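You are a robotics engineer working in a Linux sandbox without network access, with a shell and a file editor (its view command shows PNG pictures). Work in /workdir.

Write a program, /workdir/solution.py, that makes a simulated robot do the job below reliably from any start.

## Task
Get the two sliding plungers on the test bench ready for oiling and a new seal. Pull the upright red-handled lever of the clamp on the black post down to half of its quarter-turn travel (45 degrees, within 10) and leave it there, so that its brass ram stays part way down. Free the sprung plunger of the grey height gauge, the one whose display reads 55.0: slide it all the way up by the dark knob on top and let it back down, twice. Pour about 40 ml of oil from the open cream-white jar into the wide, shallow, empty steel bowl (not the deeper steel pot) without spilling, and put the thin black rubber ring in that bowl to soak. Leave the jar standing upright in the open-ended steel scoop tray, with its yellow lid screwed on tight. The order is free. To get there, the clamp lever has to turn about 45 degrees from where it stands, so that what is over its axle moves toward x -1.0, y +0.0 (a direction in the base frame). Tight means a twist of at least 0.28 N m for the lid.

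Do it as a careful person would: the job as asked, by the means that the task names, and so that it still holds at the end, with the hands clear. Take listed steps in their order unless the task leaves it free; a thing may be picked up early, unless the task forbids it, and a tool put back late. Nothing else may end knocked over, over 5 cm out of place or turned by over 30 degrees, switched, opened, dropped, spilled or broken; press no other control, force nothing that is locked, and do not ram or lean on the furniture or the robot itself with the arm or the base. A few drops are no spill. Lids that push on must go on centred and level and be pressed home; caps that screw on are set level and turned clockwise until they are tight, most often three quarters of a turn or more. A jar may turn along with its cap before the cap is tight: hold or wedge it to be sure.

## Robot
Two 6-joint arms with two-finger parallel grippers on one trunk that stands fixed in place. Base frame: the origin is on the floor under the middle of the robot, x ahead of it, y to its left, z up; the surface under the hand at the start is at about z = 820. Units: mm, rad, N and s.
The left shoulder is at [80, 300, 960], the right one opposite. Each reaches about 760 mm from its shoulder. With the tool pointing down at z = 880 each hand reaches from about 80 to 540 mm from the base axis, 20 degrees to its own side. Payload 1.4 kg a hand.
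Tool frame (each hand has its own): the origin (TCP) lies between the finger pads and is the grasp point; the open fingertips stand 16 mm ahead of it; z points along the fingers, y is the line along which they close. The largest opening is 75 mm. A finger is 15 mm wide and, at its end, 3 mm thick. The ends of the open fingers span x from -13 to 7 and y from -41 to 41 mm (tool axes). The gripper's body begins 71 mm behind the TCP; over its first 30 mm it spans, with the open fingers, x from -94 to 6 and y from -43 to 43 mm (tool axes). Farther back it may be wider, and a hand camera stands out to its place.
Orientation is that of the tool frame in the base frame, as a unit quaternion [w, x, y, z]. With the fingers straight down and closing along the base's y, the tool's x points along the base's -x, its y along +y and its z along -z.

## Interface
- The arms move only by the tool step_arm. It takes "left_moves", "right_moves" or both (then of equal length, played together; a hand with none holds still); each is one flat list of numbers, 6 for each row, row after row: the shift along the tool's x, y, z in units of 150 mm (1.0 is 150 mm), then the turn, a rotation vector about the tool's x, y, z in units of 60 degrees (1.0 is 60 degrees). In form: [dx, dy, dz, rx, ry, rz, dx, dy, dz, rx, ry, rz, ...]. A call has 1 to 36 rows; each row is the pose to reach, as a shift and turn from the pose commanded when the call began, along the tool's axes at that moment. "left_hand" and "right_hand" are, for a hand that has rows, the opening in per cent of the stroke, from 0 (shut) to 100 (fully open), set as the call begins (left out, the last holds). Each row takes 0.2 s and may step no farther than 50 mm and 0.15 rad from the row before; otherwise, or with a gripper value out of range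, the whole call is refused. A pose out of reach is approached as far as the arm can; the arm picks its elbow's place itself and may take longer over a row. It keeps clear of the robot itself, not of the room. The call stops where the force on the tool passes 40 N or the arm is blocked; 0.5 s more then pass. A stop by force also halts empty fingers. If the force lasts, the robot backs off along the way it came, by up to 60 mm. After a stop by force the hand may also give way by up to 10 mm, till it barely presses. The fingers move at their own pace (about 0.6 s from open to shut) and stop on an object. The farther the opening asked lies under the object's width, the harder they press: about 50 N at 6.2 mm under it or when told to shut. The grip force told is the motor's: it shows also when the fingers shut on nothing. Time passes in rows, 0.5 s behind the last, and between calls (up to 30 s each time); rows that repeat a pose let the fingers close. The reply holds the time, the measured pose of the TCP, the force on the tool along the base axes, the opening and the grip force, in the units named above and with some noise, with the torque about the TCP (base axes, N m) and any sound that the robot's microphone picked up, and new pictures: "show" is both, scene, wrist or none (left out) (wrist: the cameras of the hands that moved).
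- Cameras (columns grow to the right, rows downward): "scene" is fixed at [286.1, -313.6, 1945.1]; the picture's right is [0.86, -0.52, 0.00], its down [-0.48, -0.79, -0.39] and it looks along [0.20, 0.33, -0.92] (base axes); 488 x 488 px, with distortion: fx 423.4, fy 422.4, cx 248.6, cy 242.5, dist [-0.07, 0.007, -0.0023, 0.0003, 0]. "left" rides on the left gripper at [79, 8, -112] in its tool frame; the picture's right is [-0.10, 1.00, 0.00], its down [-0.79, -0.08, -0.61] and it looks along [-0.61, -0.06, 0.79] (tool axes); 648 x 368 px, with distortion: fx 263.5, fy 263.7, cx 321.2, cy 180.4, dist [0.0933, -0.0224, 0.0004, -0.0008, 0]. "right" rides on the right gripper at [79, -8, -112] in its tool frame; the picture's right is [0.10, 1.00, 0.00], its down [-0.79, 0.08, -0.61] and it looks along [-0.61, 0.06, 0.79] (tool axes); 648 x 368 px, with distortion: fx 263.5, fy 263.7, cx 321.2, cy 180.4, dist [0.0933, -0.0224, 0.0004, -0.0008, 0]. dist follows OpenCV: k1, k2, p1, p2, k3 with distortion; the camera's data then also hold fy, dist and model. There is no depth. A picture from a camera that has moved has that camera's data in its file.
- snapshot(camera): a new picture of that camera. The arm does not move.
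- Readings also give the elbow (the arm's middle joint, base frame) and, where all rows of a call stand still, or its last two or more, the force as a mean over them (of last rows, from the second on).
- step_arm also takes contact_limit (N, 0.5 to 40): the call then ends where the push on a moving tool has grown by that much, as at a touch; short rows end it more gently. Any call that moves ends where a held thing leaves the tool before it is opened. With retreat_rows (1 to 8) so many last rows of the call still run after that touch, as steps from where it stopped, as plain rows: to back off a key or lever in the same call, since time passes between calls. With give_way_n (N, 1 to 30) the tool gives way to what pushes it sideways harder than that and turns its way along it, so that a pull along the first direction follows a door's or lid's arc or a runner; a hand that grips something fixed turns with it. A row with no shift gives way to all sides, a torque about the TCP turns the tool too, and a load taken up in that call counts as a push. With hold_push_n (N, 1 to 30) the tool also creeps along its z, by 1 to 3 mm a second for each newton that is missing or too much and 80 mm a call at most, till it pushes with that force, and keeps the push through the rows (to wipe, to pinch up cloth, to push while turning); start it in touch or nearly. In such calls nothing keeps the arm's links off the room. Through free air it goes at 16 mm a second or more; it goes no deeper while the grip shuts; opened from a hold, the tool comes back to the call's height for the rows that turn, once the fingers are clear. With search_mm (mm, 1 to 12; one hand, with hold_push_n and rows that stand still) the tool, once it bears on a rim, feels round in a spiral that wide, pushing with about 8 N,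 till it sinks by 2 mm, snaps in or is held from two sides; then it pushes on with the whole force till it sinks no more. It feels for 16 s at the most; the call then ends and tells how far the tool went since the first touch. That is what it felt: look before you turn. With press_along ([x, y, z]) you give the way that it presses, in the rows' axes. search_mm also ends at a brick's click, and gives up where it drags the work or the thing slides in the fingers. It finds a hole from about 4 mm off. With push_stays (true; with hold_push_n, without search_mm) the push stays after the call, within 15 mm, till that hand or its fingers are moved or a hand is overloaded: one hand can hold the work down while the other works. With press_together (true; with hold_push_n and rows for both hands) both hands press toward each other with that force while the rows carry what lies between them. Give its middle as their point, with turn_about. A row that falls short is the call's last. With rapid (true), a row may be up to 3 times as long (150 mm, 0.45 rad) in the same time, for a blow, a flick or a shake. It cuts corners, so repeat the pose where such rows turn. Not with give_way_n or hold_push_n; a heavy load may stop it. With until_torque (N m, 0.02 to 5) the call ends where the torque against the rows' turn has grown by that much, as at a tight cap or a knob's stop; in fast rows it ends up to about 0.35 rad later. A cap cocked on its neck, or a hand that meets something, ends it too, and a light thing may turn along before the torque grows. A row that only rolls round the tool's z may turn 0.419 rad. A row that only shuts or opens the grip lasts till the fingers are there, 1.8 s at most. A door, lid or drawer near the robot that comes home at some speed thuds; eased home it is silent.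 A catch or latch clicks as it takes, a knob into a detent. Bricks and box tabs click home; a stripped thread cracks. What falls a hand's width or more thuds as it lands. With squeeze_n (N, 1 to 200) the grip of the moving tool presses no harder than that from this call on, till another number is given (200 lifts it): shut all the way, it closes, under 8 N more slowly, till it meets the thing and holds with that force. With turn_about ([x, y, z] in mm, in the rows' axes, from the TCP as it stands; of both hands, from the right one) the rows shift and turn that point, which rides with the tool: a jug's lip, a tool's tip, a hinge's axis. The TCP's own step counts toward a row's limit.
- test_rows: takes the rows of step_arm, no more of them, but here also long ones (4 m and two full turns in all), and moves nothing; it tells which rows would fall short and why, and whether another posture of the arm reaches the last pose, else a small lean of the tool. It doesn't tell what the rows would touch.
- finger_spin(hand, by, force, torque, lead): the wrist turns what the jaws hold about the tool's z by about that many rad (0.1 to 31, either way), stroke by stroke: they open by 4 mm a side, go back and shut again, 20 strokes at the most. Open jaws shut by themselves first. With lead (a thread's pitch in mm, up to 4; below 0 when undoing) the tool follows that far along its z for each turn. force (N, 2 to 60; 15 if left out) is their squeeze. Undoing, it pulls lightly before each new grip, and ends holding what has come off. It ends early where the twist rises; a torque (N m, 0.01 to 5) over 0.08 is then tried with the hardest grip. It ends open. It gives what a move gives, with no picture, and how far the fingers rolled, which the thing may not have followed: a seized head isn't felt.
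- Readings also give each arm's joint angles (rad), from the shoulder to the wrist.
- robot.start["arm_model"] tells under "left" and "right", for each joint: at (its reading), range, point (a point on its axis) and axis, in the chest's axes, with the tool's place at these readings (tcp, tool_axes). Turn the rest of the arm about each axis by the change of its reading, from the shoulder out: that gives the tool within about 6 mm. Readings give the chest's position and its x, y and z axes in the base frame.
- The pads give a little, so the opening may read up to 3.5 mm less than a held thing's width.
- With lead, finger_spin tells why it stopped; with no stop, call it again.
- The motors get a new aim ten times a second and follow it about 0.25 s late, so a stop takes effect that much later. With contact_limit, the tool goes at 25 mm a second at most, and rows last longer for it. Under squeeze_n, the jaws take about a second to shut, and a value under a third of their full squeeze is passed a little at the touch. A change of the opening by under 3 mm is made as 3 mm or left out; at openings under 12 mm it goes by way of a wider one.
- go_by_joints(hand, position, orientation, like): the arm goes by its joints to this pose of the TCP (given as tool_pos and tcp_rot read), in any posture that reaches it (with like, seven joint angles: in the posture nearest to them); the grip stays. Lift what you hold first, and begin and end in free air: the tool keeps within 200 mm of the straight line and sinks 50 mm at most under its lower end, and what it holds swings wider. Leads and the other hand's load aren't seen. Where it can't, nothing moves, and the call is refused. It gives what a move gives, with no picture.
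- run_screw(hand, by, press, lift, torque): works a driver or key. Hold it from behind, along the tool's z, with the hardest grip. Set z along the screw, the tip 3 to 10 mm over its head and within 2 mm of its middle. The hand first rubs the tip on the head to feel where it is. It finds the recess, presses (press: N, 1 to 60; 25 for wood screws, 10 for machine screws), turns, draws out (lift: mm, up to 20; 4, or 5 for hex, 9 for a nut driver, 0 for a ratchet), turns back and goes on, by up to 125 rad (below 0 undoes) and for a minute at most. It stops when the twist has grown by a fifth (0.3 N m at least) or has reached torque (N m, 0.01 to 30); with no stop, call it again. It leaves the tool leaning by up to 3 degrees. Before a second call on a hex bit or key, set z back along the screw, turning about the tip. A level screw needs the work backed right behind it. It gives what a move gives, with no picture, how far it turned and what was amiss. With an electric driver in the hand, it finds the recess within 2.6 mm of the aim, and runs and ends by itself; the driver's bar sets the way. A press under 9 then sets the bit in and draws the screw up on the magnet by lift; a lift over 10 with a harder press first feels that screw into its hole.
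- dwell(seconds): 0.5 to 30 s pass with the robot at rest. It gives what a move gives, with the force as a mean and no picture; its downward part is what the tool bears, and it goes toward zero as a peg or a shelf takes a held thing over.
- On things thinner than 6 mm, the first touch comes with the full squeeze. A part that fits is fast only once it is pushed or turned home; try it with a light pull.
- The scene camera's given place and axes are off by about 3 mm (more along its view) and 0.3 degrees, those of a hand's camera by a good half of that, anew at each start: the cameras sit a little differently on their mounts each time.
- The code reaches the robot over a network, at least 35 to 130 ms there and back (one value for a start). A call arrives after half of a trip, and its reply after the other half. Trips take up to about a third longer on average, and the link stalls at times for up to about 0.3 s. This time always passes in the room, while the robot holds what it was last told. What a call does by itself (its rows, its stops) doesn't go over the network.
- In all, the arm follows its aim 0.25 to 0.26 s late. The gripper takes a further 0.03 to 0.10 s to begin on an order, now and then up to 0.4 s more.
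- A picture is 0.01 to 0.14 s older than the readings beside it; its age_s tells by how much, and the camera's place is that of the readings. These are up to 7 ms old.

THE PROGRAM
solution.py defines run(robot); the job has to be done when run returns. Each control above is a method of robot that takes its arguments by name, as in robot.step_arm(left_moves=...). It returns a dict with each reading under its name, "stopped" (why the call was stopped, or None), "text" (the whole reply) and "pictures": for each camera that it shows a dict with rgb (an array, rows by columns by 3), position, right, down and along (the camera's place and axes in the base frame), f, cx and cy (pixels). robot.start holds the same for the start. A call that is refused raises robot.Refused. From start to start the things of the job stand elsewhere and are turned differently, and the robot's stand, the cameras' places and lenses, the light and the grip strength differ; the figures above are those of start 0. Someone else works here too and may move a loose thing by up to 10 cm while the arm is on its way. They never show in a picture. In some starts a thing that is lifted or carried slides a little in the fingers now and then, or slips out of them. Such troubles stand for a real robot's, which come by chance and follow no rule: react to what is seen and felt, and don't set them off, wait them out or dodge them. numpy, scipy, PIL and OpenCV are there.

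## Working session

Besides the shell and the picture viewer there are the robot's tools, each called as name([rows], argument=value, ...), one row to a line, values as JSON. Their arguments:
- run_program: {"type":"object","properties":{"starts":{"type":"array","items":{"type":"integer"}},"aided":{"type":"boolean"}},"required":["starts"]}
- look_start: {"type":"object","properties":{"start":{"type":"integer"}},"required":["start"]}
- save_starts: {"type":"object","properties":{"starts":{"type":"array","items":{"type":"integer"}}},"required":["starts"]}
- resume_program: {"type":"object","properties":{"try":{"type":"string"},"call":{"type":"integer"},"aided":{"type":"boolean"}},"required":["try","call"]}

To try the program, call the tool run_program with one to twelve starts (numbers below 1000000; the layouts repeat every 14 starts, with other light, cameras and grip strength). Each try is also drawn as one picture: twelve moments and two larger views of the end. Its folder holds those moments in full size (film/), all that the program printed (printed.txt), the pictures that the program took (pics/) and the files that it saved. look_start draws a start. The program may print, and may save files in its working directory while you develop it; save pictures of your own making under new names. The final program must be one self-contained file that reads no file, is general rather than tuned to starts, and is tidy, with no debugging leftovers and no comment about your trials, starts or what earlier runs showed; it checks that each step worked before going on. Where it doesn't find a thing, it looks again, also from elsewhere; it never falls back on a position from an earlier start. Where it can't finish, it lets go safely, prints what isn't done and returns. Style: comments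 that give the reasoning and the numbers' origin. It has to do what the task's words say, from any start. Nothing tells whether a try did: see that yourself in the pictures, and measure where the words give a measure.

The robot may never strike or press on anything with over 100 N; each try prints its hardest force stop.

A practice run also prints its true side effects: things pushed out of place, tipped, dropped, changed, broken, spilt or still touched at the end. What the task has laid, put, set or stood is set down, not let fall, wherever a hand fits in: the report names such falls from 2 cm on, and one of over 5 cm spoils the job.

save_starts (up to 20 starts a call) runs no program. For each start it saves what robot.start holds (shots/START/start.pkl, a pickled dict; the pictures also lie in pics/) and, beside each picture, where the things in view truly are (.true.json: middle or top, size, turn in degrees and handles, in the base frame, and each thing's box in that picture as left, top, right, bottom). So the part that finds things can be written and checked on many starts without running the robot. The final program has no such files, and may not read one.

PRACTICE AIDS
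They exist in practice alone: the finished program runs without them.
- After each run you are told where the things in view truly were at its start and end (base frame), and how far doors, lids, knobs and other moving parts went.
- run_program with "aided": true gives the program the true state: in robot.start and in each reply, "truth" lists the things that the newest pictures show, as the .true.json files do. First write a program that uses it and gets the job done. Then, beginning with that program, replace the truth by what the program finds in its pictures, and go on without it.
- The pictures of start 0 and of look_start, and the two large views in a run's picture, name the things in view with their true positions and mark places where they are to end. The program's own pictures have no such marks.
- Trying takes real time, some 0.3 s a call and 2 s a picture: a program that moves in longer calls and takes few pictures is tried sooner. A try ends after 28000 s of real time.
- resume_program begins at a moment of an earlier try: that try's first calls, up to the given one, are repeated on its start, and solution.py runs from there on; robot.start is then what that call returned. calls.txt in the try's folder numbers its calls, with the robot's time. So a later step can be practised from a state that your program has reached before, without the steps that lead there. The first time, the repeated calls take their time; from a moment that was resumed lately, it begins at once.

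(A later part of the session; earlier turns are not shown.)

run_program(starts=[42,43,44,45,46,47,48,50,51,52,54,55], aided=true)

```text
start 42: the program ran to its end; ended at 423 s after 251 calls; force stops 0; side effects: none; picture: runs/025_start42/film.png
truly, at the start (base frame, mm): clamp lever middle [638.0, -258.0, 1068.0], turned to 0.0 degrees (shut 0.0, open 90.0); gauge lifting knob middle [620.0, 60.0, 1030.0], slid to -0.0 (shut 0.0, open 40.0); rubber o-ring middle [303.0, -173.0, 822.0], turned -88.0 degrees; weigh bowl top [396.0, -167.0, 824.0], turned -7.0 degrees; assembly oil jar middle [459.0, 8.0, 864.0], turned -26.0 degrees; weighing bowl middle [396.0, -167.0, 848.0], turned -7.0 degrees; steel scoop tray top [399.0, 233.0, 822.0], turned 70.0 degrees; steel scoop tray middle [386.0, 212.0, 855.0], turned 70.0 degrees; capped sample valve middle [578.0, 384.0, 862.0], turned -180.0 degrees; dust cap middle [578.0, 432.0, 889.0], turned -180.0 degrees; water pot middle [600.0, -380.0, 865.0], turned 180.0 degrees; capped sample valve middle [578.0, 432.0, 862.0], turned -180.0 degrees; sample valve middle [622.0, 288.0, 862.0], turned -180.0 degrees; sample valve middle [622.0, 336.0, 862.0], turned -180.0 degrees; tally button middle [600.0, 192.0, 880.0], slid to -0.0 (shut 0.0, open 4.0); sample valve middle [622.0, 384.0, 862.0], turned -180.0 degrees
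truly, at the end (base frame, mm): clamp lever middle [589.0, -258.0, 1045.0], turned to 49.3 degrees (shut 0.0, open 90.0); gauge lifting knob middle [620.0, 60.0, 1030.0], slid to -0.0 (shut 0.0, open 40.0); weigh bowl top [396.0, -167.0, 824.0], turned -7.0 degrees; assembly oil jar middle [393.0, 233.0, 866.0], turned 169.0 degrees; weighing bowl middle [396.0, -167.0, 848.0], turned -7.0 degrees; lid middle [393.0, 233.0, 906.0], turned 167.0 degrees; steel scoop tray middle [386.0, 212.0, 855.0], turned 70.0 degrees; dust cap middle [578.0, 432.0, 889.0], turned -180.0 degrees; capped sample valve middle [578.0, 432.0, 862.0], turned -180.0 degrees; capped sample valve middle [578.0, 384.0, 862.0], turned -180.0 degrees; capped sample valve middle [578.0, 336.0, 862.0], turned -180.0 degrees; sponge middle [580.0, -495.0, 836.0]; water pot middle [600.0, -380.0, 865.0], turned 180.0 degrees; pass tray middle [575.0, 550.0, 840.0], turned -180.0 degrees; passed valve middle [582.0, 529.0, 831.0], turned -91.0 degrees; sample valve middle [622.0, 432.0, 862.0], turned -180.0 degrees
truly, parts that move: clamp lever turns from 0 (shut) to 90 (open) degrees: 0 at the start, 0 to 49.3 on the way, 49.3 at the end; gauge lifting knob slides from 0 (shut) to 40 (open) mm: -0 at the start, -0 to 40 on the way, -0 at the end; tally button slides from 0 (shut) to 4 (open) mm: -0 at the start, -0 to -0 on the way, -0 at the end; clamp ram slides from 0 (shut) to 33 (open) mm: 0 at the start, 0 to 18.1 on the way, 18.1 at the end; tally zero button slides from 0 (shut) to 4 (open) mm: -0 at the start, -0 to -0 on the way, -0 at the end; sprung seal head slides from 0 (shut) to 5 (open) mm: -0 at the start, -0 to -0 on the way, -0 at the end; tester power switch turns from 0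 (shut) to 60 (open) degrees: 0 at the start, 0 to 0 on the way, 0 at the end; test button slides from 0 (shut) to 4 (open) mm: -0 at the start, -0 to -0 on the way, -0 at the end
poured 35 ml of 122
the lever stands at 49 degrees
all done

start 43: the program ran to its end; ended at 431 s after 250 calls; force stops 0; side effects: none; picture: runs/025_start43/film.png
truly, at the start (base frame, mm): clamp lever middle [688.0, -208.0, 1068.0], turned to 0.0 degrees (shut 0.0, open 90.0); gauge lifting knob middle [670.0, 110.0, 1030.0], slid to -0.0 (shut 0.0, open 40.0); rubber o-ring middle [321.0, -14.0, 822.0], turned -121.0 degrees; weigh bowl top [421.0, -158.0, 824.0], turned -96.0 degrees; assembly oil jar middle [431.0, -16.0, 864.0], turned -23.0 degrees; weighing bowl middle [421.0, -158.0, 848.0], turned -96.0 degrees; steel scoop tray middle [433.0, 334.0, 855.0], turned 106.0 degrees; lid middle [390.0, 80.0, 827.0], turned -180.0 degrees; dust cap middle [628.0, 386.0, 889.0], turned -180.0 degrees; capped sample valve middle [628.0, 386.0, 862.0], turned -180.0 degrees; water pot middle [650.0, -330.0, 865.0], turned 180.0 degrees; tally button middle [650.0, 242.0, 880.0], slid to -0.0 (shut 0.0, open 4.0); dust cap middle [628.0, 434.0, 889.0], turned -180.0 degrees; capped sample valve middle [628.0, 434.0, 862.0], turned -180.0 degrees; tally zero button middle [650.0, 215.0, 880.0], slid to -0.0 (shut 0.0, open 4.0); sponge middle [630.0, -445.0, 836.0]
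truly, at the end (base frame, mm): clamp lever middle [646.0, -208.0, 1053.0], turned to 40.1 degrees (shut 0.0, open 90.0); gauge lifting knob middle [670.0, 110.0, 1030.0], slid to -0.0 (shut 0.0, open 40.0); weigh bowl top [421.0, -158.0, 824.0], turned -96.0 degrees; assembly oil jar middle [431.0, 356.0, 866.0], turned 162.0 degrees; weighing bowl middle [421.0, -158.0, 848.0], turned -96.0 degrees; lid middle [431.0, 356.0, 906.0], turned 179.0 degrees; steel scoop tray middle [433.0, 334.0, 855.0], turned 106.0 degrees; clamp ram middle [660.0, -180.0, 967.0], slid to 14.7 (shut 0.0, open 33.0); marker cap middle [623.0, -60.0, 830.0], turned -10.0 degrees; marker pen middle [632.0, -10.0, 829.0], turned -10.0 degrees; dust cap middle [628.0, 434.0, 889.0], turned -180.0 degrees; dust cap middle [628.0, 386.0, 889.0], turned -180.0 degrees; dust cap middle [628.0, 482.0, 889.0], turned -180.0 degrees; capped sample valve middle [628.0, 434.0, 862.0], turned -180.0 degrees; capped sample valve middle [628.0, 386.0, 862.0], turned -180.0 degrees; capped sample valve middle [628.0, 482.0, 862.0], turned -180.0 degrees
truly, parts that move: clamp lever turns from 0 (shut) to 90 (open) degrees: 0 at the start, 0 to 40.1 on the way, 40.1 at the end; gauge lifting knob slides from 0 (shut) to 40 (open) mm: -0 at the start, -0 to 40 on the way, -0 at the end; tally button slides from 0 (shut) to 4 (open) mm: -0 at the start, -0 to -0 on the way, -0 at the end; tally zero button slides from 0 (shut) to 4 (open) mm: -0 at the start, -0 to -0 on the way, -0 at the end; clamp ram slides from 0 (shut) to 33 (open) mm: 0 at the start, 0 to 14.7 on the way, 14.7 at the end; sprung seal head slides from 0 (shut) to 5 (open) mm: -0 at the start, -0 to -0 on the way, -0 at the end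; tester power switch turns from 0 (shut) to 60 (open) degrees: 0 at the start, 0 to 0 on the way, 0 at the end; test button slides from 0 (shut) to 4 (open) mm: -0 at the start, -0 to -0 on the way, -0 at the end
trouble: the fingers shut to 61.7 mm, not on the jar
poured 39 ml of 121
trouble: the lever's angle does not show
trouble: the right hand cannot reach [ 371.  -51. 1147.]
trouble: the right hand cannot reach [ 371.  -51. 1147.]
trouble: the right hand cannot reach [ 371.  -51. 1147.]
trouble: the right hand cannot reach [ 371.  -51. 1147.]
trouble: the right hand cannot reach [ 371.  -51. 1147.]
trouble: the right hand cannot reach [ 371.  -51. 1147.]
trouble: the right hand cannot reach [ 371.  -51. 1147.]
trouble: the right hand cannot reach [ 371.  -51. 1147.]
trouble: the right hand cannot reach [ 371.  -51. 1147.]
trouble: the right hand cannot reach [ 371.  -51. 1147.]
trouble: the right hand cannot reach [ 371.  -51. 1147.]
not done: pull the lever half way; clear the hands

start 44: the program ran to its end; ended at 435 s after 253 calls; force stops 0; side effects: none; picture: runs/025_start44/film.png
truly, at the start (base frame, mm): clamp lever middle [688.0, -258.0, 1068.0], turned to 0.0 degrees (shut 0.0, open 90.0); gauge lifting knob middle [670.0, 60.0, 1030.0], slid to -0.0 (shut 0.0, open 40.0); rubber o-ring middle [288.0, -158.0, 822.0], turned 100.0 degrees; weigh bowl top [425.0, -175.0, 824.0], turned 166.0 degrees; assembly oil jar middle [503.0, -40.0, 864.0], turned 101.0 degrees; weighing bowl middle [425.0, -175.0, 848.0], turned 166.0 degrees; steel scoop tray top [454.0, 217.0, 822.0], turned 73.0 degrees; steel scoop tray middle [442.0, 195.0, 855.0], turned 73.0 degrees; water pot middle [650.0, -380.0, 865.0], turned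 180.0 degrees; lid middle [390.0, 30.0, 827.0], turned -180.0 degrees; clamp ram middle [660.0, -230.0, 982.0], slid to 0.0 (shut 0.0, open 33.0); marker cap middle [623.0, -110.0, 830.0], turned -10.0 degrees; sponge middle [630.0, -495.0, 836.0]; capped sample valve middle [628.0, 336.0, 862.0], turned -180.0 degrees; capped sample valve middle [628.0, 384.0, 862.0], turned -180.0 degrees; marker pen middle [632.0, -60.0, 829.0], turned -10.0 degrees
truly, at the end (base frame, mm): clamp lever middle [639.0, -258.0, 1045.0], turned to 49.3 degrees (shut 0.0, open 90.0); gauge lifting knob middle [670.0, 60.0, 1030.0], slid to -0.0 (shut 0.0, open 40.0); rubber o-ring middle [420.0, -177.0, 826.0], turned 91.0 degrees; weigh bowl top [425.0, -175.0, 824.0], turned 165.0 degrees; assembly oil jar middle [455.0, 215.0, 866.0], turned -28.0 degrees; weighing bowl middle [425.0, -175.0, 848.0], turned 165.0 degrees; lid middle [455.0, 215.0, 906.0], turned 178.0 degrees; steel scoop tray middle [442.0, 195.0, 855.0], turned 73.0 degrees; capped sample valve middle [628.0, 432.0, 862.0], turned -180.0 degrees; capped sample valve middle [628.0, 384.0, 862.0], turned -180.0 degrees; capped sample valve middle [628.0, 336.0, 862.0], turned -180.0 degrees; sponge middle [630.0, -495.0, 836.0]; water pot middle [650.0, -380.0, 865.0], turned 180.0 degrees; pass tray middle [625.0, 550.0, 840.0], turned -180.0 degrees; passed valve middle [632.0, 529.0, 831.0], turned -91.0 degrees
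truly, parts that move: clamp lever turns from 0 (shut) to 90 (open) degrees: 0 at the start, 0 to 49.3 on the way, 49.3 at the end; gauge lifting knob slides from 0 (shut) to 40 (open) mm: -0 at the start, -0 to 40 on the way, -0 at the end; clamp ram slides from 0 (shut) to 33 (open) mm: 0 at the start, 0 to 18.1 on the way, 18.1 at the end; tally button slides from 0 (shut) to 4 (open) mm: -0 at the start, -0 to -0 on the way, -0 at the end; tally zero button slides from 0 (shut) to 4 (open) mm: -0 at the start, -0 to -0 on the way, -0 at the end; sprung seal head slides from 0 (shut) to 5 (open) mm: -0 at the start, -0 to -0 on the way, -0 at the end; test button slides from 0 (shut) to 4 (open) mm: -0 at the start, -0 to -0 on the way, -0 at the end; tester power switch turns from 0 (shut) to 60 (open) degrees: 0 at the start, 0 to 0 on the way, 0 at the end
poured 35 ml of 90
the lever stands at 51 degrees
all done

start 45: the program ran to its end; ended at 292 s after 209 calls; force stops 5, the hardest at 40 N; side effects: oil jar is still touched; picture: runs/025_start45/film.png
truly, at the start (base frame, mm): clamp lever middle [688.0, -208.0, 1068.0], turned to 0.0 degrees (shut 0.0, open 90.0); gauge lifting knob middle [670.0, 110.0, 1030.0], slid to -0.0 (shut 0.0, open 40.0); rubber o-ring middle [436.0, -69.0, 822.0], turned -89.0 degrees; weigh bowl top [493.0, -239.0, 824.0], turned -8.0 degrees; assembly oil jar middle [513.0, 56.0, 864.0], turned 69.0 degrees; weighing bowl middle [493.0, -239.0, 848.0], turned -8.0 degrees; steel scoop tray top [438.0, 261.0, 822.0], turned 26.0 degrees; steel scoop tray middle [414.0, 255.0, 855.0], turned 26.0 degrees; lid middle [390.0, 80.0, 827.0], turned -180.0 degrees; dust cap middle [628.0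, 386.0, 889.0], turned -180.0 degrees; capped sample valve middle [628.0, 386.0, 862.0], turned -180.0 degrees; water pot middle [650.0, -330.0, 865.0], turned 180.0 degrees; tally button middle [650.0, 242.0, 880.0], slid to -0.0 (shut 0.0, open 4.0); tally zero button middle [650.0, 215.0, 880.0], slid to -0.0 (shut 0.0, open 4.0); dust cap middle [628.0, 434.0, 889.0], turned -180.0 degrees; capped sample valve middle [628.0, 434.0, 862.0], turned -180.0 degrees
truly, at the end (base frame, mm): clamp lever middle [688.0, -208.0, 1068.0], turned to 0.0 degrees (shut 0.0, open 90.0); gauge lifting knob middle [670.0, 110.0, 1030.0], slid to -0.0 (shut 0.0, open 40.0); rubber o-ring middle [489.0, -240.0, 826.0], turned -117.0 degrees; weigh bowl top [493.0, -239.0, 824.0], turned -8.0 degrees; assembly oil jar middle [521.0, 58.0, 864.0], turned 77.0 degrees; weighing bowl middle [493.0, -239.0, 848.0], turned -8.0 degrees; steel scoop tray top [438.0, 261.0, 822.0], turned 26.0 degrees; marker pen middle [632.0, -10.0, 829.0], turned -10.0 degrees; lid middle [390.0, 80.0, 827.0], turned -180.0 degrees; marker cap middle [623.0, -60.0, 830.0], turned -10.0 degrees; tally zero button middle [650.0, 215.0, 880.0], slid to -0.0 (shut 0.0, open 4.0); steel scoop tray middle [414.0, 255.0, 855.0], turned 26.0 degrees; tally button middle [650.0, 242.0, 880.0], slid to -0.0 (shut 0.0, open 4.0); sprung seal head middle [660.0, -180.0, 929.0], slid to -0.0 (shut 0.0, open 5.0); clamp ram middle [660.0, -180.0, 982.0], slid to 0.0 (shut 0.0, open 33.0); tester power switch middle [817.0, -25.0, 862.0], turned to 0.0 degrees (shut 0.0, open 60.0)
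truly, parts that move: clamp lever turns from 0 (shut) to 90 (open) degrees: 0 at the start, 0 to 0 on the way, 0 at the end; gauge lifting knob slides from 0 (shut) to 40 (open) mm: -0 at the start, -0 to -0 on the way, -0 at the end; tally button slides from 0 (shut) to 4 (open) mm: -0 at the start, -0 to -0 on the way, -0 at the end; tally zero button slides from 0 (shut) to 4 (open) mm: -0 at the start, -0 to -0 on the way, -0 at the end; clamp ram slides from 0 (shut) to 33 (open) mm: 0 at the start, 0 to 0 on the way, 0 at the end; sprung seal head slides from 0 (shut) to 5 (open) mm: -0 at the start, -0 to -0 on the way, -0 at the end; test button slides from 0 (shut) to 4 (open) mm: -0 at the start, -0 to -0 on the way, -0 at the end; tester power switch turns from 0 (shut) to 60 (open) degrees: 0 at the start, 0 to 0 on the way, 0 at the end
trouble: something is under the jar
trouble: something is under the jar
trouble: something is under the jar
trouble: something is under the jar
trouble: stopped in row 1 (left hand): the force on the tool passed its limit at 40 N (the readings are from after the stop)
trouble: something is under the jar
trouble: something is under the jar
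trouble: something is under the jar
trouble: something is under the jar
trouble: something is under the jar
trouble: something is under the jar
trouble: something is under the jar
trouble: stopped in row 1 (left hand): the force on the tool passed its limit at 40 N (the readings are from after the stop)
trouble: something is under the jar
trouble: something is under the jar
trouble: something is under the jar
trouble: stopped in row 1 (left hand): the force on the tool passed its limit at 40 N (the readings are from after the stop)
trouble: something is under the jar
trouble: something is under the jar
trouble: something is under the jar
trouble: something is under the jar
trouble: stopped in row 1 (left hand): the force on the tool passed its limit at 40 N (the readings are from after the stop)
trouble: something is under the jar
trouble: something is under the jar
trouble: something is under the jar
trouble: something is under the jar
trouble: stopped in row 2 (left hand): the force on the tool passed its limit at 40 N (the readings are from after the stop)
trouble: something is under the jar
trouble: something is under the jar
trouble: something is under the jar
not done: pour the oil; close the jar tight and stand it in the tray; work the gauge's plunger twice; pull the lever half way; clear the hands

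start 46: the program ran to its end; ended at 398 s after 231 calls; force stops 0; side effects: none; picture: runs/025_start46/film.png
truly, at the start (base frame, mm): clamp lever middle [688.0, -208.0, 1068.0], turned to 0.0 degrees (shut 0.0, open 90.0); gauge lifting knob middle [670.0, 110.0, 1030.0], slid to -0.0 (shut 0.0, open 40.0); rubber o-ring middle [381.0, -86.0, 822.0], turned -162.0 degrees; weigh bowl top [502.0, -93.0, 824.0], turned 143.0 degrees; assembly oil jar middle [502.0, 113.0, 864.0], turned 91.0 degrees; weighing bowl middle [502.0, -93.0, 848.0], turned 143.0 degrees; steel scoop tray top [381.0, 271.0, 822.0], turned -90.0 degrees; steel scoop tray middle [386.0, 295.0, 855.0], turned -90.0 degrees; lid middle [390.0, 80.0, 827.0], turned -180.0 degrees; dust cap middle [628.0, 386.0, 889.0], turned -180.0 degrees; capped sample valve middle [628.0, 386.0, 862.0], turned -180.0 degrees; water pot middle [650.0, -330.0, 865.0], turned 180.0 degrees; tally button middle [650.0, 242.0, 880.0], slid to -0.0 (shut 0.0, open 4.0); dust cap middle [628.0, 434.0, 889.0], turned -180.0 degrees; capped sample valve middle [628.0, 434.0, 862.0], turned -180.0 degrees; tally zero button middle [650.0, 215.0, 880.0], slid to -0.0 (shut 0.0, open 4.0)
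truly, at the end (base frame, mm): clamp lever middle [643.0, -208.0, 1050.0], turned to 43.8 degrees (shut 0.0, open 90.0); gauge lifting knob middle [670.0, 110.0, 1030.0], slid to -0.0 (shut 0.0, open 40.0); weigh bowl top [502.0, -93.0, 824.0], turned 143.0 degrees; assembly oil jar middle [381.0, 276.0, 866.0], turned -81.0 degrees; weighing bowl middle [502.0, -93.0, 848.0], turned 143.0 degrees; lid middle [381.0, 276.0, 906.0], turned 164.0 degrees; steel scoop tray middle [386.0, 295.0, 855.0], turned -90.0 degrees; dust cap middle [628.0, 434.0, 889.0], turned -180.0 degrees; dust cap middle [628.0, 386.0, 889.0], turned -180.0 degrees; dust cap middle [628.0, 482.0, 889.0], turned -180.0 degrees; capped sample valve middle [628.0, 434.0, 862.0], turned -180.0 degrees; capped sample valve middle [628.0, 386.0, 862.0], turned -180.0 degrees; capped sample valve middle [628.0, 482.0, 862.0], turned -180.0 degrees; sponge middle [630.0, -445.0, 836.0]; water pot middle [650.0, -330.0, 865.0], turned 180.0 degrees
truly, parts that move: clamp lever turns from 0 (shut) to 90 (open) degrees: 0 at the start, 0 to 43.8 on the way, 43.8 at the end; gauge lifting knob slides from 0 (shut) to 40 (open) mm: -0 at the start, -0 to 40 on the way, -0 at the end; tally button slides from 0 (shut) to 4 (open) mm: -0 at the start, -0 to -0 on the way, -0 at the end; tally zero button slides from 0 (shut) to 4 (open) mm: -0 at the start, -0 to -0 on the way, -0 at the end; clamp ram slides from 0 (shut) to 33 (open) mm: 0 at the start, 0 to 16 on the way, 16 at the end; sprung seal head slides from 0 (shut) to 5 (open) mm: -0 at the start, -0 to -0 on the way, -0 at the end; test button slides from 0 (shut) to 4 (open) mm: -0 at the start, -0 to -0 on the way, -0 at the end; tester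 power switch turns from 0 (shut) to 60 (open) degrees: 0 at the start, 0 to 0 on the way, 0 at the end
poured 36 ml of 94
the lever stands at 41 degrees
all done

start 47: the program ran to its end; ended at 454 s after 253 calls; force stops 0; side effects: none; picture: runs/025_start47/film.png
truly, at the start (base frame, mm): clamp lever middle [688.0, -258.0, 1068.0], turned to 0.0 degrees (shut 0.0, open 90.0); gauge lifting knob middle [670.0, 60.0, 1030.0], slid to -0.0 (shut 0.0, open 40.0); rubber o-ring middle [331.0, -148.0, 822.0], turned -34.0 degrees; weigh bowl top [512.0, -209.0, 824.0], turned 14.0 degrees; assembly oil jar middle [485.0, -18.0, 864.0], turned -29.0 degrees; weighing bowl middle [512.0, -209.0, 848.0], turned 14.0 degrees; steel scoop tray top [389.0, 240.0, 822.0], turned -64.0 degrees; steel scoop tray middle [383.0, 264.0, 855.0], turned -64.0 degrees; capped sample valve middle [628.0, 336.0, 862.0], turned -180.0 degrees; capped sample valve middle [628.0, 384.0, 862.0], turned -180.0 degrees; dust cap middle [628.0, 432.0, 889.0], turned -180.0 degrees; capped sample valve middle [628.0, 432.0, 862.0], turned -180.0 degrees; water pot middle [650.0, -380.0, 865.0], turned 180.0 degrees; tally button middle [650.0, 192.0, 880.0], slid to -0.0 (shut 0.0, open 4.0); sample valve middle [672.0, 288.0, 862.0], turned -180.0 degrees; lid middle [390.0, 30.0, 827.0], turned -180.0 degrees
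truly, at the end (base frame, mm): clamp lever middle [638.0, -258.0, 1045.0], turned to 49.8 degrees (shut 0.0, open 90.0); gauge lifting knob middle [670.0, 60.0, 1030.0], slid to -0.0 (shut 0.0, open 40.0); weigh bowl top [512.0, -209.0, 824.0], turned 14.0 degrees; assembly oil jar middle [388.0, 245.0, 866.0], turned -166.0 degrees; weighing bowl middle [512.0, -209.0, 848.0], turned 14.0 degrees; lid middle [388.0, 245.0, 906.0], turned 179.0 degrees; steel scoop tray middle [383.0, 264.0, 855.0], turned -64.0 degrees; capped sample valve middle [628.0, 432.0, 862.0], turned -180.0 degrees; capped sample valve middle [628.0, 384.0, 862.0], turned -180.0 degrees; capped sample valve middle [628.0, 336.0, 862.0], turned -180.0 degrees; sponge middle [630.0, -495.0, 836.0]; water pot middle [650.0, -380.0, 865.0], turned 180.0 degrees; pass tray middle [625.0, 550.0, 840.0], turned -180.0 degrees; passed valve middle [632.0, 529.0, 831.0], turned -91.0 degrees
truly, parts that move: clamp lever turns from 0 (shut) to 90 (open) degrees: 0 at the start, 0 to 49.8 on the way, 49.8 at the end; gauge lifting knob slides from 0 (shut) to 40 (open) mm: -0 at the start, -0 to 40 on the way, -0 at the end; tally button slides from 0 (shut) to 4 (open) mm: -0 at the start, -0 to -0 on the way, -0 at the end; clamp ram slides from 0 (shut) to 33 (open) mm: 0 at the start, 0 to 18.3 on the way, 18.3 at the end; tally zero button slides from 0 (shut) to 4 (open) mm: -0 at the start, -0 to -0 on the way, -0 at the end; sprung seal head slides from 0 (shut) to 5 (open) mm: -0 at the start, -0 to -0 on the way, -0 at the end; test button slides from 0 (shut) to 4 (open) mm: -0 at the start, -0 to -0 on the way, -0 at the end; tester power switch turns from 0 (shut) to 60 (open) degrees: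 0 at the start, 0 to 0 on the way, 0 at the end
poured 34 ml of 110
the lever stands at 51 degrees
all done

start 48: the program ran to its end; ended at 435 s after 255 calls; force stops 0; side effects: none; picture: runs/025_start48/film.png
truly, at the start (base frame, mm): clamp lever middle [688.0, -258.0, 1068.0], turned to 0.0 degrees (shut 0.0, open 90.0); gauge lifting knob middle [670.0, 60.0, 1030.0], slid to -0.0 (shut 0.0, open 40.0); rubber o-ring middle [380.0, -113.0, 822.0], turned -170.0 degrees; weigh bowl top [397.0, -239.0, 824.0], turned -153.0 degrees; assembly oil jar middle [463.0, -60.0, 864.0], turned 4.0 degrees; weighing bowl middle [397.0, -239.0, 848.0], turned -153.0 degrees; steel scoop tray top [436.0, 248.0, 822.0], turned 53.0 degrees; steel scoop tray middle [417.0, 232.0, 855.0], turned 53.0 degrees; capped sample valve middle [628.0, 336.0, 862.0], turned -180.0 degrees; dust cap middle [628.0, 432.0, 889.0], turned -180.0 degrees; capped sample valve middle [628.0, 432.0, 862.0], turned -180.0 degrees; water pot middle [650.0, -380.0, 865.0], turned 180.0 degrees; tally button middle [650.0, 192.0, 880.0], slid to -0.0 (shut 0.0, open 4.0); sample valve middle [672.0, 288.0, 862.0], turned -180.0 degrees; lid middle [390.0, 30.0, 827.0], turned -180.0 degrees; sample valve middle [672.0, 336.0, 862.0], turned -180.0 degrees
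truly, at the end (base frame, mm): clamp lever middle [642.0, -258.0, 1048.0], turned to 45.7 degrees (shut 0.0, open 90.0); gauge lifting knob middle [670.0, 60.0, 1030.0], slid to -0.0 (shut 0.0, open 40.0); rubber o-ring middle [391.0, -243.0, 826.0], turned 122.0 degrees; weigh bowl top [397.0, -239.0, 824.0], turned -153.0 degrees; assembly oil jar middle [434.0, 249.0, 866.0], turned -124.0 degrees; weighing bowl middle [397.0, -239.0, 848.0], turned -153.0 degrees; lid middle [434.0, 249.0, 906.0], turned -178.0 degrees; steel scoop tray middle [417.0, 232.0, 855.0], turned 53.0 degrees; dust cap middle [628.0, 432.0, 889.0], turned -180.0 degrees; dust cap middle [628.0, 384.0, 889.0], turned -180.0 degrees; dust cap middle [628.0, 336.0, 889.0], turned -180.0 degrees; capped sample valve middle [628.0, 432.0, 862.0], turned -180.0 degrees; capped sample valve middle [628.0, 384.0, 862.0], turned -180.0 degrees; capped sample valve middle [628.0, 336.0, 862.0], turned -180.0 degrees; sponge middle [630.0, -495.0, 836.0]; water pot middle [650.0, -380.0, 865.0], turned 180.0 degrees
truly, parts that move: clamp lever turns from 0 (shut) to 90 (open) degrees: 0 at the start, 0 to 45.7 on the way, 45.7 at the end; gauge lifting knob slides from 0 (shut) to 40 (open) mm: -0 at the start, -0 to 40 on the way, -0 at the end; tally button slides from 0 (shut) to 4 (open) mm: -0 at the start, -0 to -0 on the way, -0 at the end; clamp ram slides from 0 (shut) to 33 (open) mm: 0 at the start, 0 to 16.7 on the way, 16.7 at the end; tally zero button slides from 0 (shut) to 4 (open) mm: -0 at the start, -0 to -0 on the way, -0 at the end; sprung seal head slides from 0 (shut) to 5 (open) mm: -0 at the start, -0 to -0 on the way, -0 at the end; tester power switch turns from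 0 (shut) to 60 (open) degrees: 0 at the start, 0 to 0 on the way, 0 at the end; test button slides from 0 (shut) to 4 (open) mm: -0 at the start, -0 to -0 on the way, -0 at the end
poured 34 ml of 103
the lever stands at 45 degrees
all done

start 50: the program ran to its end; ended at 554 s after 306 calls; force stops 0; side effects: none; picture: runs/025_start50/film.png
truly, at the start (base frame, mm): clamp lever middle [688.0, -258.0, 1068.0], turned to 0.0 degrees (shut 0.0, open 90.0); gauge lifting knob middle [670.0, 60.0, 1030.0], slid to -0.0 (shut 0.0, open 40.0); rubber o-ring middle [399.0, -202.0, 822.0], turned -176.0 degrees; weigh bowl top [511.0, -170.0, 824.0], turned -107.0 degrees; assembly oil jar middle [482.0, -13.0, 864.0], turned 71.0 degrees; weighing bowl middle [511.0, -170.0, 848.0], turned -107.0 degrees; steel scoop tray top [495.0, 309.0, 822.0], turned 15.0 degrees; steel scoop tray middle [471.0, 308.0, 855.0], turned 15.0 degrees; dust cap middle [628.0, 336.0, 889.0], turned -180.0 degrees; capped sample valve middle [628.0, 336.0, 862.0], turned -180.0 degrees; dust cap middle [628.0, 384.0, 889.0], turned -180.0 degrees; dust cap middle [628.0, 432.0, 889.0], turned -180.0 degrees; water pot middle [650.0, -380.0, 865.0], turned 180.0 degrees; capped sample valve middle [628.0, 432.0, 862.0], turned -180.0 degrees; lid middle [390.0, 30.0, 827.0], turned -180.0 degrees; tally button middle [650.0, 192.0, 880.0], slid to -0.0 (shut 0.0, open 4.0)
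truly, at the end (base frame, mm): clamp lever middle [638.0, -258.0, 1045.0], turned to 49.8 degrees (shut 0.0, open 90.0); gauge lifting knob middle [670.0, 60.0, 1030.0], slid to -0.0 (shut 0.0, open 40.0); weigh bowl top [511.0, -170.0, 824.0], turned -107.0 degrees; assembly oil jar middle [497.0, 308.0, 866.0], turned -112.0 degrees; weighing bowl middle [511.0, -170.0, 848.0], turned -107.0 degrees; lid middle [497.0, 308.0, 906.0], turned 147.0 degrees; steel scoop tray middle [471.0, 308.0, 855.0], turned 15.0 degrees; dust cap middle [628.0, 432.0, 889.0], turned -180.0 degrees; dust cap middle [628.0, 384.0, 889.0], turned -180.0 degrees; dust cap middle [628.0, 336.0, 889.0], turned -180.0 degrees; capped sample valve middle [628.0, 432.0, 862.0], turned -180.0 degrees; capped sample valve middle [628.0, 384.0, 862.0], turned -180.0 degrees; capped sample valve middle [628.0, 336.0, 862.0], turned -180.0 degrees; sponge middle [630.0, -495.0, 836.0]; water pot middle [650.0, -380.0, 865.0], turned 180.0 degrees; pass tray middle [625.0, 550.0, 840.0], turned -180.0 degrees
truly, parts that move: clamp lever turns from 0 (shut) to 90 (open) degrees: 0 at the start, 0 to 49.8 on the way, 49.8 at the end; gauge lifting knob slides from 0 (shut) to 40 (open) mm: -0 at the start, -0 to 40 on the way, -0 at the end; tally button slides from 0 (shut) to 4 (open) mm: -0 at the start, -0 to -0 on the way, -0 at the end; clamp ram slides from 0 (shut) to 33 (open) mm: 0 at the start, 0 to 18.3 on the way, 18.3 at the end; tally zero button slides from 0 (shut) to 4 (open) mm: -0 at the start, -0 to -0 on the way, -0 at the end; sprung seal head slides from 0 (shut) to 5 (open) mm: -0 at the start, -0 to -0 on the way, -0 at the end; test button slides from 0 (shut) to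 4 (open) mm: -0 at the start, -0 to -0 on the way, -0 at the end; tester power switch turns from 0 (shut) to 60 (open) degrees: 0 at the start, 0 to 0 on the way, 0 at the end
trouble: too little oil has left the jar
poured 34 ml of 94
the lever stands at 50 degrees
all done

start 51: the program ran to its end; ended at 638 s after 393 calls; force stops 0; side effects: none; picture: runs/025_start51/film.png
truly, at the start (base frame, mm): clamp lever middle [688.0, -258.0, 1068.0], turned to 0.0 degrees (shut 0.0, open 90.0); gauge lifting knob middle [670.0, 60.0, 1030.0], slid to -0.0 (shut 0.0, open 40.0); rubber o-ring middle [300.0, -41.0, 822.0], turned -124.0 degrees; weigh bowl top [419.0, -183.0, 824.0], turned 42.0 degrees; assembly oil jar middle [495.0, 9.0, 864.0], turned 90.0 degrees; weighing bowl middle [419.0, -183.0, 848.0], turned 42.0 degrees; steel scoop tray top [426.0, 193.0, 822.0], turned 95.0 degrees; steel scoop tray middle [423.0, 168.0, 855.0], turned 95.0 degrees; dust cap middle [628.0, 336.0, 889.0], turned -180.0 degrees; capped sample valve middle [628.0, 336.0, 862.0], turned -180.0 degrees; dust cap middle [628.0, 384.0, 889.0], turned -180.0 degrees; capped sample valve middle [628.0, 384.0, 862.0], turned -180.0 degrees; dust cap middle [628.0, 432.0, 889.0], turned -180.0 degrees; capped sample valve middle [628.0, 432.0, 862.0], turned -180.0 degrees; water pot middle [650.0, -380.0, 865.0], turned 180.0 degrees; tally button middle [650.0, 192.0, 880.0], slid to -0.0 (shut 0.0, open 4.0)
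truly, at the end (base frame, mm): clamp lever middle [643.0, -258.0, 1049.0], turned to 44.4 degrees (shut 0.0, open 90.0); gauge lifting knob middle [670.0, 60.0, 1030.0], slid to -0.0 (shut 0.0, open 40.0); rubber o-ring middle [386.0, -227.0, 826.0], turned -147.0 degrees; weigh bowl top [391.0, -225.0, 824.0], turned 28.0 degrees; assembly oil jar middle [425.0, 191.0, 866.0], turned -69.0 degrees; weighing bowl middle [391.0, -225.0, 848.0], turned 28.0 degrees; lid middle [425.0, 191.0, 906.0], turned -144.0 degrees; steel scoop tray middle [423.0, 168.0, 855.0], turned 95.0 degrees; dust cap middle [628.0, 384.0, 889.0], turned -180.0 degrees; dust cap middle [628.0, 432.0, 889.0], turned -180.0 degrees; dust cap middle [628.0, 336.0, 889.0], turned -180.0 degrees; capped sample valve middle [628.0, 384.0, 862.0], turned -180.0 degrees; capped sample valve middle [628.0, 432.0, 862.0], turned -180.0 degrees; capped sample valve middle [628.0, 336.0, 862.0], turned -180.0 degrees; sponge middle [630.0, -495.0, 836.0]; water pot middle [650.0, -380.0, 865.0], turned 180.0 degrees
truly, parts that move: clamp lever turns from 0 (shut) to 90 (open) degrees: 0 at the start, 0 to 44.4 on the way, 44.4 at the end; gauge lifting knob slides from 0 (shut) to 40 (open) mm: -0 at the start, -0 to 40 on the way, -0 at the end; tally button slides from 0 (shut) to 4 (open) mm: -0 at the start, -0 to -0 on the way, -0 at the end; tally zero button slides from 0 (shut) to 4 (open) mm: -0 at the start, -0 to -0 on the way, -0 at the end; clamp ram slides from 0 (shut) to 33 (open) mm: 0 at the start, 0 to 16.3 on the way, 16.3 at the end; sprung seal head slides from 0 (shut) to 5 (open) mm: -0 at the start, -0 to -0 on the way, -0 at the end; tester power switch turns from 0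 (shut) to 60 (open) degrees: 0 at the start, 0 to 0 on the way, 0 at the end; test button slides from 0 (shut) to 4 (open) mm: -0 at the start, -0 to -0 on the way, -0 at the end
trouble: something is under the jar
trouble: something is under the jar
trouble: something is under the jar
trouble: the jar has left the right hand
poured 35 ml of 98
the lever stands at 42 degrees
all done

start 52: the program ran to its end; ended at 263 s after 197 calls; force stops 1, the hardest at 40 N; side effects: oil jar is still touched; picture: runs/025_start52/film.png
truly, at the start (base frame, mm): clamp lever middle [638.0, -258.0, 1068.0], turned to 0.0 degrees (shut 0.0, open 90.0); gauge lifting knob middle [620.0, 60.0, 1030.0], slid to -0.0 (shut 0.0, open 40.0); rubber o-ring middle [350.0, -151.0, 822.0], turned 2.0 degrees; weigh bowl top [453.0, -181.0, 824.0], turned 95.0 degrees; assembly oil jar middle [448.0, 10.0, 864.0], turned 35.0 degrees; weighing bowl middle [453.0, -181.0, 848.0], turned 95.0 degrees; steel scoop tray top [416.0, 228.0, 822.0], turned -144.0 degrees; steel scoop tray middle [438.0, 238.0, 855.0], turned -144.0 degrees; capped sample valve middle [578.0, 336.0, 862.0], turned -180.0 degrees; water pot middle [600.0, -380.0, 865.0], turned 180.0 degrees; dust cap middle [578.0, 432.0, 889.0], turned -180.0 degrees; sample valve middle [622.0, 288.0, 862.0], turned -180.0 degrees; tally button middle [600.0, 192.0, 880.0], slid to -0.0 (shut 0.0, open 4.0); sample valve middle [622.0, 336.0, 862.0], turned -180.0 degrees; tally zero button middle [600.0, 165.0, 880.0], slid to -0.0 (shut 0.0, open 4.0); clamp ram middle [610.0, -230.0, 982.0], slid to 0.0 (shut 0.0, open 33.0)
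truly, at the end (base frame, mm): clamp lever middle [638.0, -258.0, 1068.0], turned to 0.0 degrees (shut 0.0, open 90.0); gauge lifting knob middle [620.0, 60.0, 1030.0], slid to -0.0 (shut 0.0, open 40.0); rubber o-ring middle [448.0, -183.0, 826.0], turned -20.0 degrees; weigh bowl top [453.0, -181.0, 824.0], turned 95.0 degrees; assembly oil jar middle [443.0, 15.0, 864.0], turned 39.0 degrees; weighing bowl middle [453.0, -181.0, 848.0], turned 95.0 degrees; lid middle [340.0, 30.0, 827.0], turned -180.0 degrees; marker pen middle [582.0, -60.0, 829.0], turned -10.0 degrees; marker cap middle [573.0, -110.0, 830.0], turned -10.0 degrees; tally zero button middle [600.0, 165.0, 880.0], slid to -0.0 (shut 0.0, open 4.0); steel scoop tray middle [438.0, 238.0, 855.0], turned -144.0 degrees; tally button middle [600.0, 192.0, 880.0], slid to -0.0 (shut 0.0, open 4.0); sprung seal head middle [610.0, -230.0, 929.0], slid to -0.0 (shut 0.0, open 5.0); clamp ram middle [610.0, -230.0, 982.0], slid to 0.0 (shut 0.0, open 33.0); sample valve middle [622.0, 288.0, 862.0], turned -180.0 degrees; tester power switch middle [767.0, -75.0, 862.0], turned to 0.0 degrees (shut 0.0, open 60.0)
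truly, parts that move: clamp lever turns from 0 (shut) to 90 (open) degrees: 0 at the start, 0 to 0 on the way, 0 at the end; gauge lifting knob slides from 0 (shut) to 40 (open) mm: -0 at the start, -0 to -0 on the way, -0 at the end; tally button slides from 0 (shut) to 4 (open) mm: -0 at the start, -0 to -0 on the way, -0 at the end; tally zero button slides from 0 (shut) to 4 (open) mm: -0 at the start, -0 to -0 on the way, -0 at the end; clamp ram slides from 0 (shut) to 33 (open) mm: 0 at the start, 0 to 0 on the way, 0 at the end; sprung seal head slides from 0 (shut) to 5 (open) mm: -0 at the start, -0 to -0 on the way, -0 at the end; test button slides from 0 (shut) to 4 (open) mm: -0 at the start, -0 to -0 on the way, -0 at the end; tester power switch turns from 0 (shut) to 60 (open) degrees: 0 at the start, 0 to 0 on the way, 0 at the end
trouble: something is under the jar
trouble: something is under the jar
trouble: something is under the jar
trouble: something is under the jar
trouble: something is under the jar
trouble: something is under the jar
trouble: something is under the jar
trouble: something is under the jar
trouble: something is under the jar
trouble: something is under the jar
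trouble: something is under the jar
trouble: something is under the jar
trouble: something is under the jar
trouble: something is under the jar
trouble: something is under the jar
trouble: something is under the jar
trouble: something is under the jar
trouble: something is under the jar
trouble: something is under the jar
trouble: something is under the jar
trouble: stopped in row 2 (left hand): the force on the tool passed its limit at 40 N (the readings are from after the stop)
trouble: something is under the jar
trouble: something is under the jar
trouble: something is under the jar
trouble: something is under the jar
trouble: something is under the jar
trouble: something is under the jar
trouble: something is under the jar
trouble: something is under the jar
trouble: something is under the jar
not done: pour the oil; close the jar tight and stand it in the tray; work the gauge's plunger twice; pull the lever half way; clear the hands

start 54: the program ran to its end; ended at 436 s after 252 calls; force stops 0; side effects: none; picture: runs/025_start54/film.png
truly, at the start (base frame, mm): clamp lever middle [688.0, -258.0, 1068.0], turned to 0.0 degrees (shut 0.0, open 90.0); gauge lifting knob middle [670.0, 60.0, 1030.0], slid to -0.0 (shut 0.0, open 40.0); rubber o-ring middle [385.0, -212.0, 822.0], turned -37.0 degrees; weigh bowl top [503.0, -203.0, 824.0], turned 20.0 degrees; assembly oil jar middle [453.0, -46.0, 864.0], turned 92.0 degrees; weighing bowl middle [503.0, -203.0, 848.0], turned 20.0 degrees; steel scoop tray top [353.0, 206.0, 822.0], turned 151.0 degrees; steel scoop tray middle [372.0, 190.0, 855.0], turned 151.0 degrees; capped sample valve middle [628.0, 336.0, 862.0], turned -180.0 degrees; capped sample valve middle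 [628.0, 384.0, 862.0], turned -180.0 degrees; water pot middle [650.0, -380.0, 865.0], turned 180.0 degrees; capped sample valve middle [628.0, 432.0, 862.0], turned -180.0 degrees; lid middle [390.0, 30.0, 827.0], turned -180.0 degrees; tally button middle [650.0, 192.0, 880.0], slid to -0.0 (shut 0.0, open 4.0); sample valve middle [672.0, 288.0, 862.0], turned -180.0 degrees; sample valve middle [672.0, 336.0, 862.0], turned -180.0 degrees
truly, at the end (base frame, mm): clamp lever middle [640.0, -258.0, 1047.0], turned to 47.6 degrees (shut 0.0, open 90.0); gauge lifting knob middle [670.0, 60.0, 1030.0], slid to -0.0 (shut 0.0, open 40.0); weigh bowl top [503.0, -203.0, 824.0], turned 20.0 degrees; assembly oil jar middle [352.0, 204.0, 866.0], turned -41.0 degrees; weighing bowl middle [503.0, -203.0, 848.0], turned 20.0 degrees; lid middle [352.0, 204.0, 906.0], turned 171.0 degrees; steel scoop tray middle [372.0, 190.0, 855.0], turned 151.0 degrees; capped sample valve middle [628.0, 432.0, 862.0], turned -180.0 degrees; capped sample valve middle [628.0, 384.0, 862.0], turned -180.0 degrees; capped sample valve middle [628.0, 336.0, 862.0], turned -180.0 degrees; sponge middle [630.0, -495.0, 836.0]; water pot middle [650.0, -380.0, 865.0], turned 180.0 degrees; pass tray middle [625.0, 550.0, 840.0], turned -180.0 degrees
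truly, parts that move: clamp lever turns from 0 (shut) to 90 (open) degrees: 0 at the start, 0 to 47.6 on the way, 47.6 at the end; gauge lifting knob slides from 0 (shut) to 40 (open) mm: -0 at the start, -0 to 40 on the way, -0 at the end; tally button slides from 0 (shut) to 4 (open) mm: -0 at the start, -0 to -0 on the way, -0 at the end; clamp ram slides from 0 (shut) to 33 (open) mm: 0 at the start, 0 to 17.4 on the way, 17.4 at the end; tally zero button slides from 0 (shut) to 4 (open) mm: -0 at the start, -0 to -0 on the way, -0 at the end; sprung seal head slides from 0 (shut) to 5 (open) mm: -0 at the start, -0 to -0 on the way, -0 at the end; bench cupboard door turns from 0 (shut) to 110 (open) degrees: 0 at the start, 0 to 0 on the way, 0 at the end; test button slides from 0 (shut) to 4 (open) mm: -0 at the start, -0 to -0 on the way, -0 at the end
poured 34 ml of 115
the lever stands at 47 degrees
all done

start 55: the program ran to its end; ended at 393 s after 229 calls; force stops 0; side effects: none; picture: runs/025_start55/film.png
truly, at the start (base frame, mm): clamp lever middle [688.0, -258.0, 1068.0], turned to 0.0 degrees (shut 0.0, open 90.0); gauge lifting knob middle [670.0, 60.0, 1030.0], slid to -0.0 (shut 0.0, open 40.0); rubber o-ring middle [487.0, -155.0, 822.0], turned -163.0 degrees; weigh bowl top [365.0, -199.0, 824.0], turned 49.0 degrees; assembly oil jar middle [503.0, -18.0, 864.0], turned 69.0 degrees; weighing bowl middle [365.0, -199.0, 848.0], turned 49.0 degrees; steel scoop tray top [484.0, 190.0, 822.0], turned 12.0 degrees; steel scoop tray middle [459.0, 190.0, 855.0], turned 12.0 degrees; dust cap middle [628.0, 336.0, 889.0], turned -180.0 degrees; capped sample valve middle [628.0, 336.0, 862.0], turned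 -180.0 degrees; dust cap middle [628.0, 384.0, 889.0], turned -180.0 degrees; capped sample valve middle [628.0, 384.0, 862.0], turned -180.0 degrees; dust cap middle [628.0, 432.0, 889.0], turned -180.0 degrees; water pot middle [650.0, -380.0, 865.0], turned 180.0 degrees; capped sample valve middle [628.0, 432.0, 862.0], turned -180.0 degrees; tally button middle [650.0, 192.0, 880.0], slid to -0.0 (shut 0.0, open 4.0)
truly, at the end (base frame, mm): clamp lever middle [639.0, -258.0, 1046.0], turned to 48.7 degrees (shut 0.0, open 90.0); gauge lifting knob middle [670.0, 60.0, 1030.0], slid to -0.0 (shut 0.0, open 40.0); weigh bowl top [365.0, -199.0, 824.0], turned 49.0 degrees; assembly oil jar middle [484.0, 195.0, 866.0], turned -101.0 degrees; weighing bowl middle [365.0, -199.0, 848.0], turned 49.0 degrees; lid middle [484.0, 195.0, 906.0], turned 175.0 degrees; steel scoop tray middle [459.0, 190.0, 855.0], turned 12.0 degrees; dust cap middle [628.0, 432.0, 889.0], turned -180.0 degrees; dust cap middle [628.0, 384.0, 889.0], turned -180.0 degrees; dust cap middle [628.0, 336.0, 889.0], turned -180.0 degrees; capped sample valve middle [628.0, 432.0, 862.0], turned -180.0 degrees; capped sample valve middle [628.0, 384.0, 862.0], turned -180.0 degrees; capped sample valve middle [628.0, 336.0, 862.0], turned -180.0 degrees; sponge middle [630.0, -495.0, 836.0]; water pot middle [650.0, -380.0, 865.0], turned 180.0 degrees; pass tray middle [625.0, 550.0, 840.0], turned -180.0 degrees
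truly, parts that move: clamp lever turns from 0 (shut) to 90 (open) degrees: 0 at the start, 0 to 48.7 on the way, 48.7 at the end; gauge lifting knob slides from 0 (shut) to 40 (open) mm: -0 at the start, -0 to 40 on the way, -0 at the end; tally button slides from 0 (shut) to 4 (open) mm: -0 at the start, -0 to -0 on the way, -0 at the end; clamp ram slides from 0 (shut) to 33 (open) mm: 0 at the start, 0 to 17.9 on the way, 17.9 at the end; tally zero button slides from 0 (shut) to 4 (open) mm: -0 at the start, -0 to -0 on the way, -0 at the end; sprung seal head slides from 0 (shut) to 5 (open) mm: -0 at the start, -0 to -0 on the way, -0 at the end; test button slides from 0 (shut) to 4 (open) mm: -0 at the start, -0 to -0 on the way, -0 at the end; tester power switch turns from 0 (shut) to 60 (open) degrees: 0 at the start, 0 to 0 on the way, 0 at the end
poured 35 ml of 97
the lever stands at 50 degrees
all done
```

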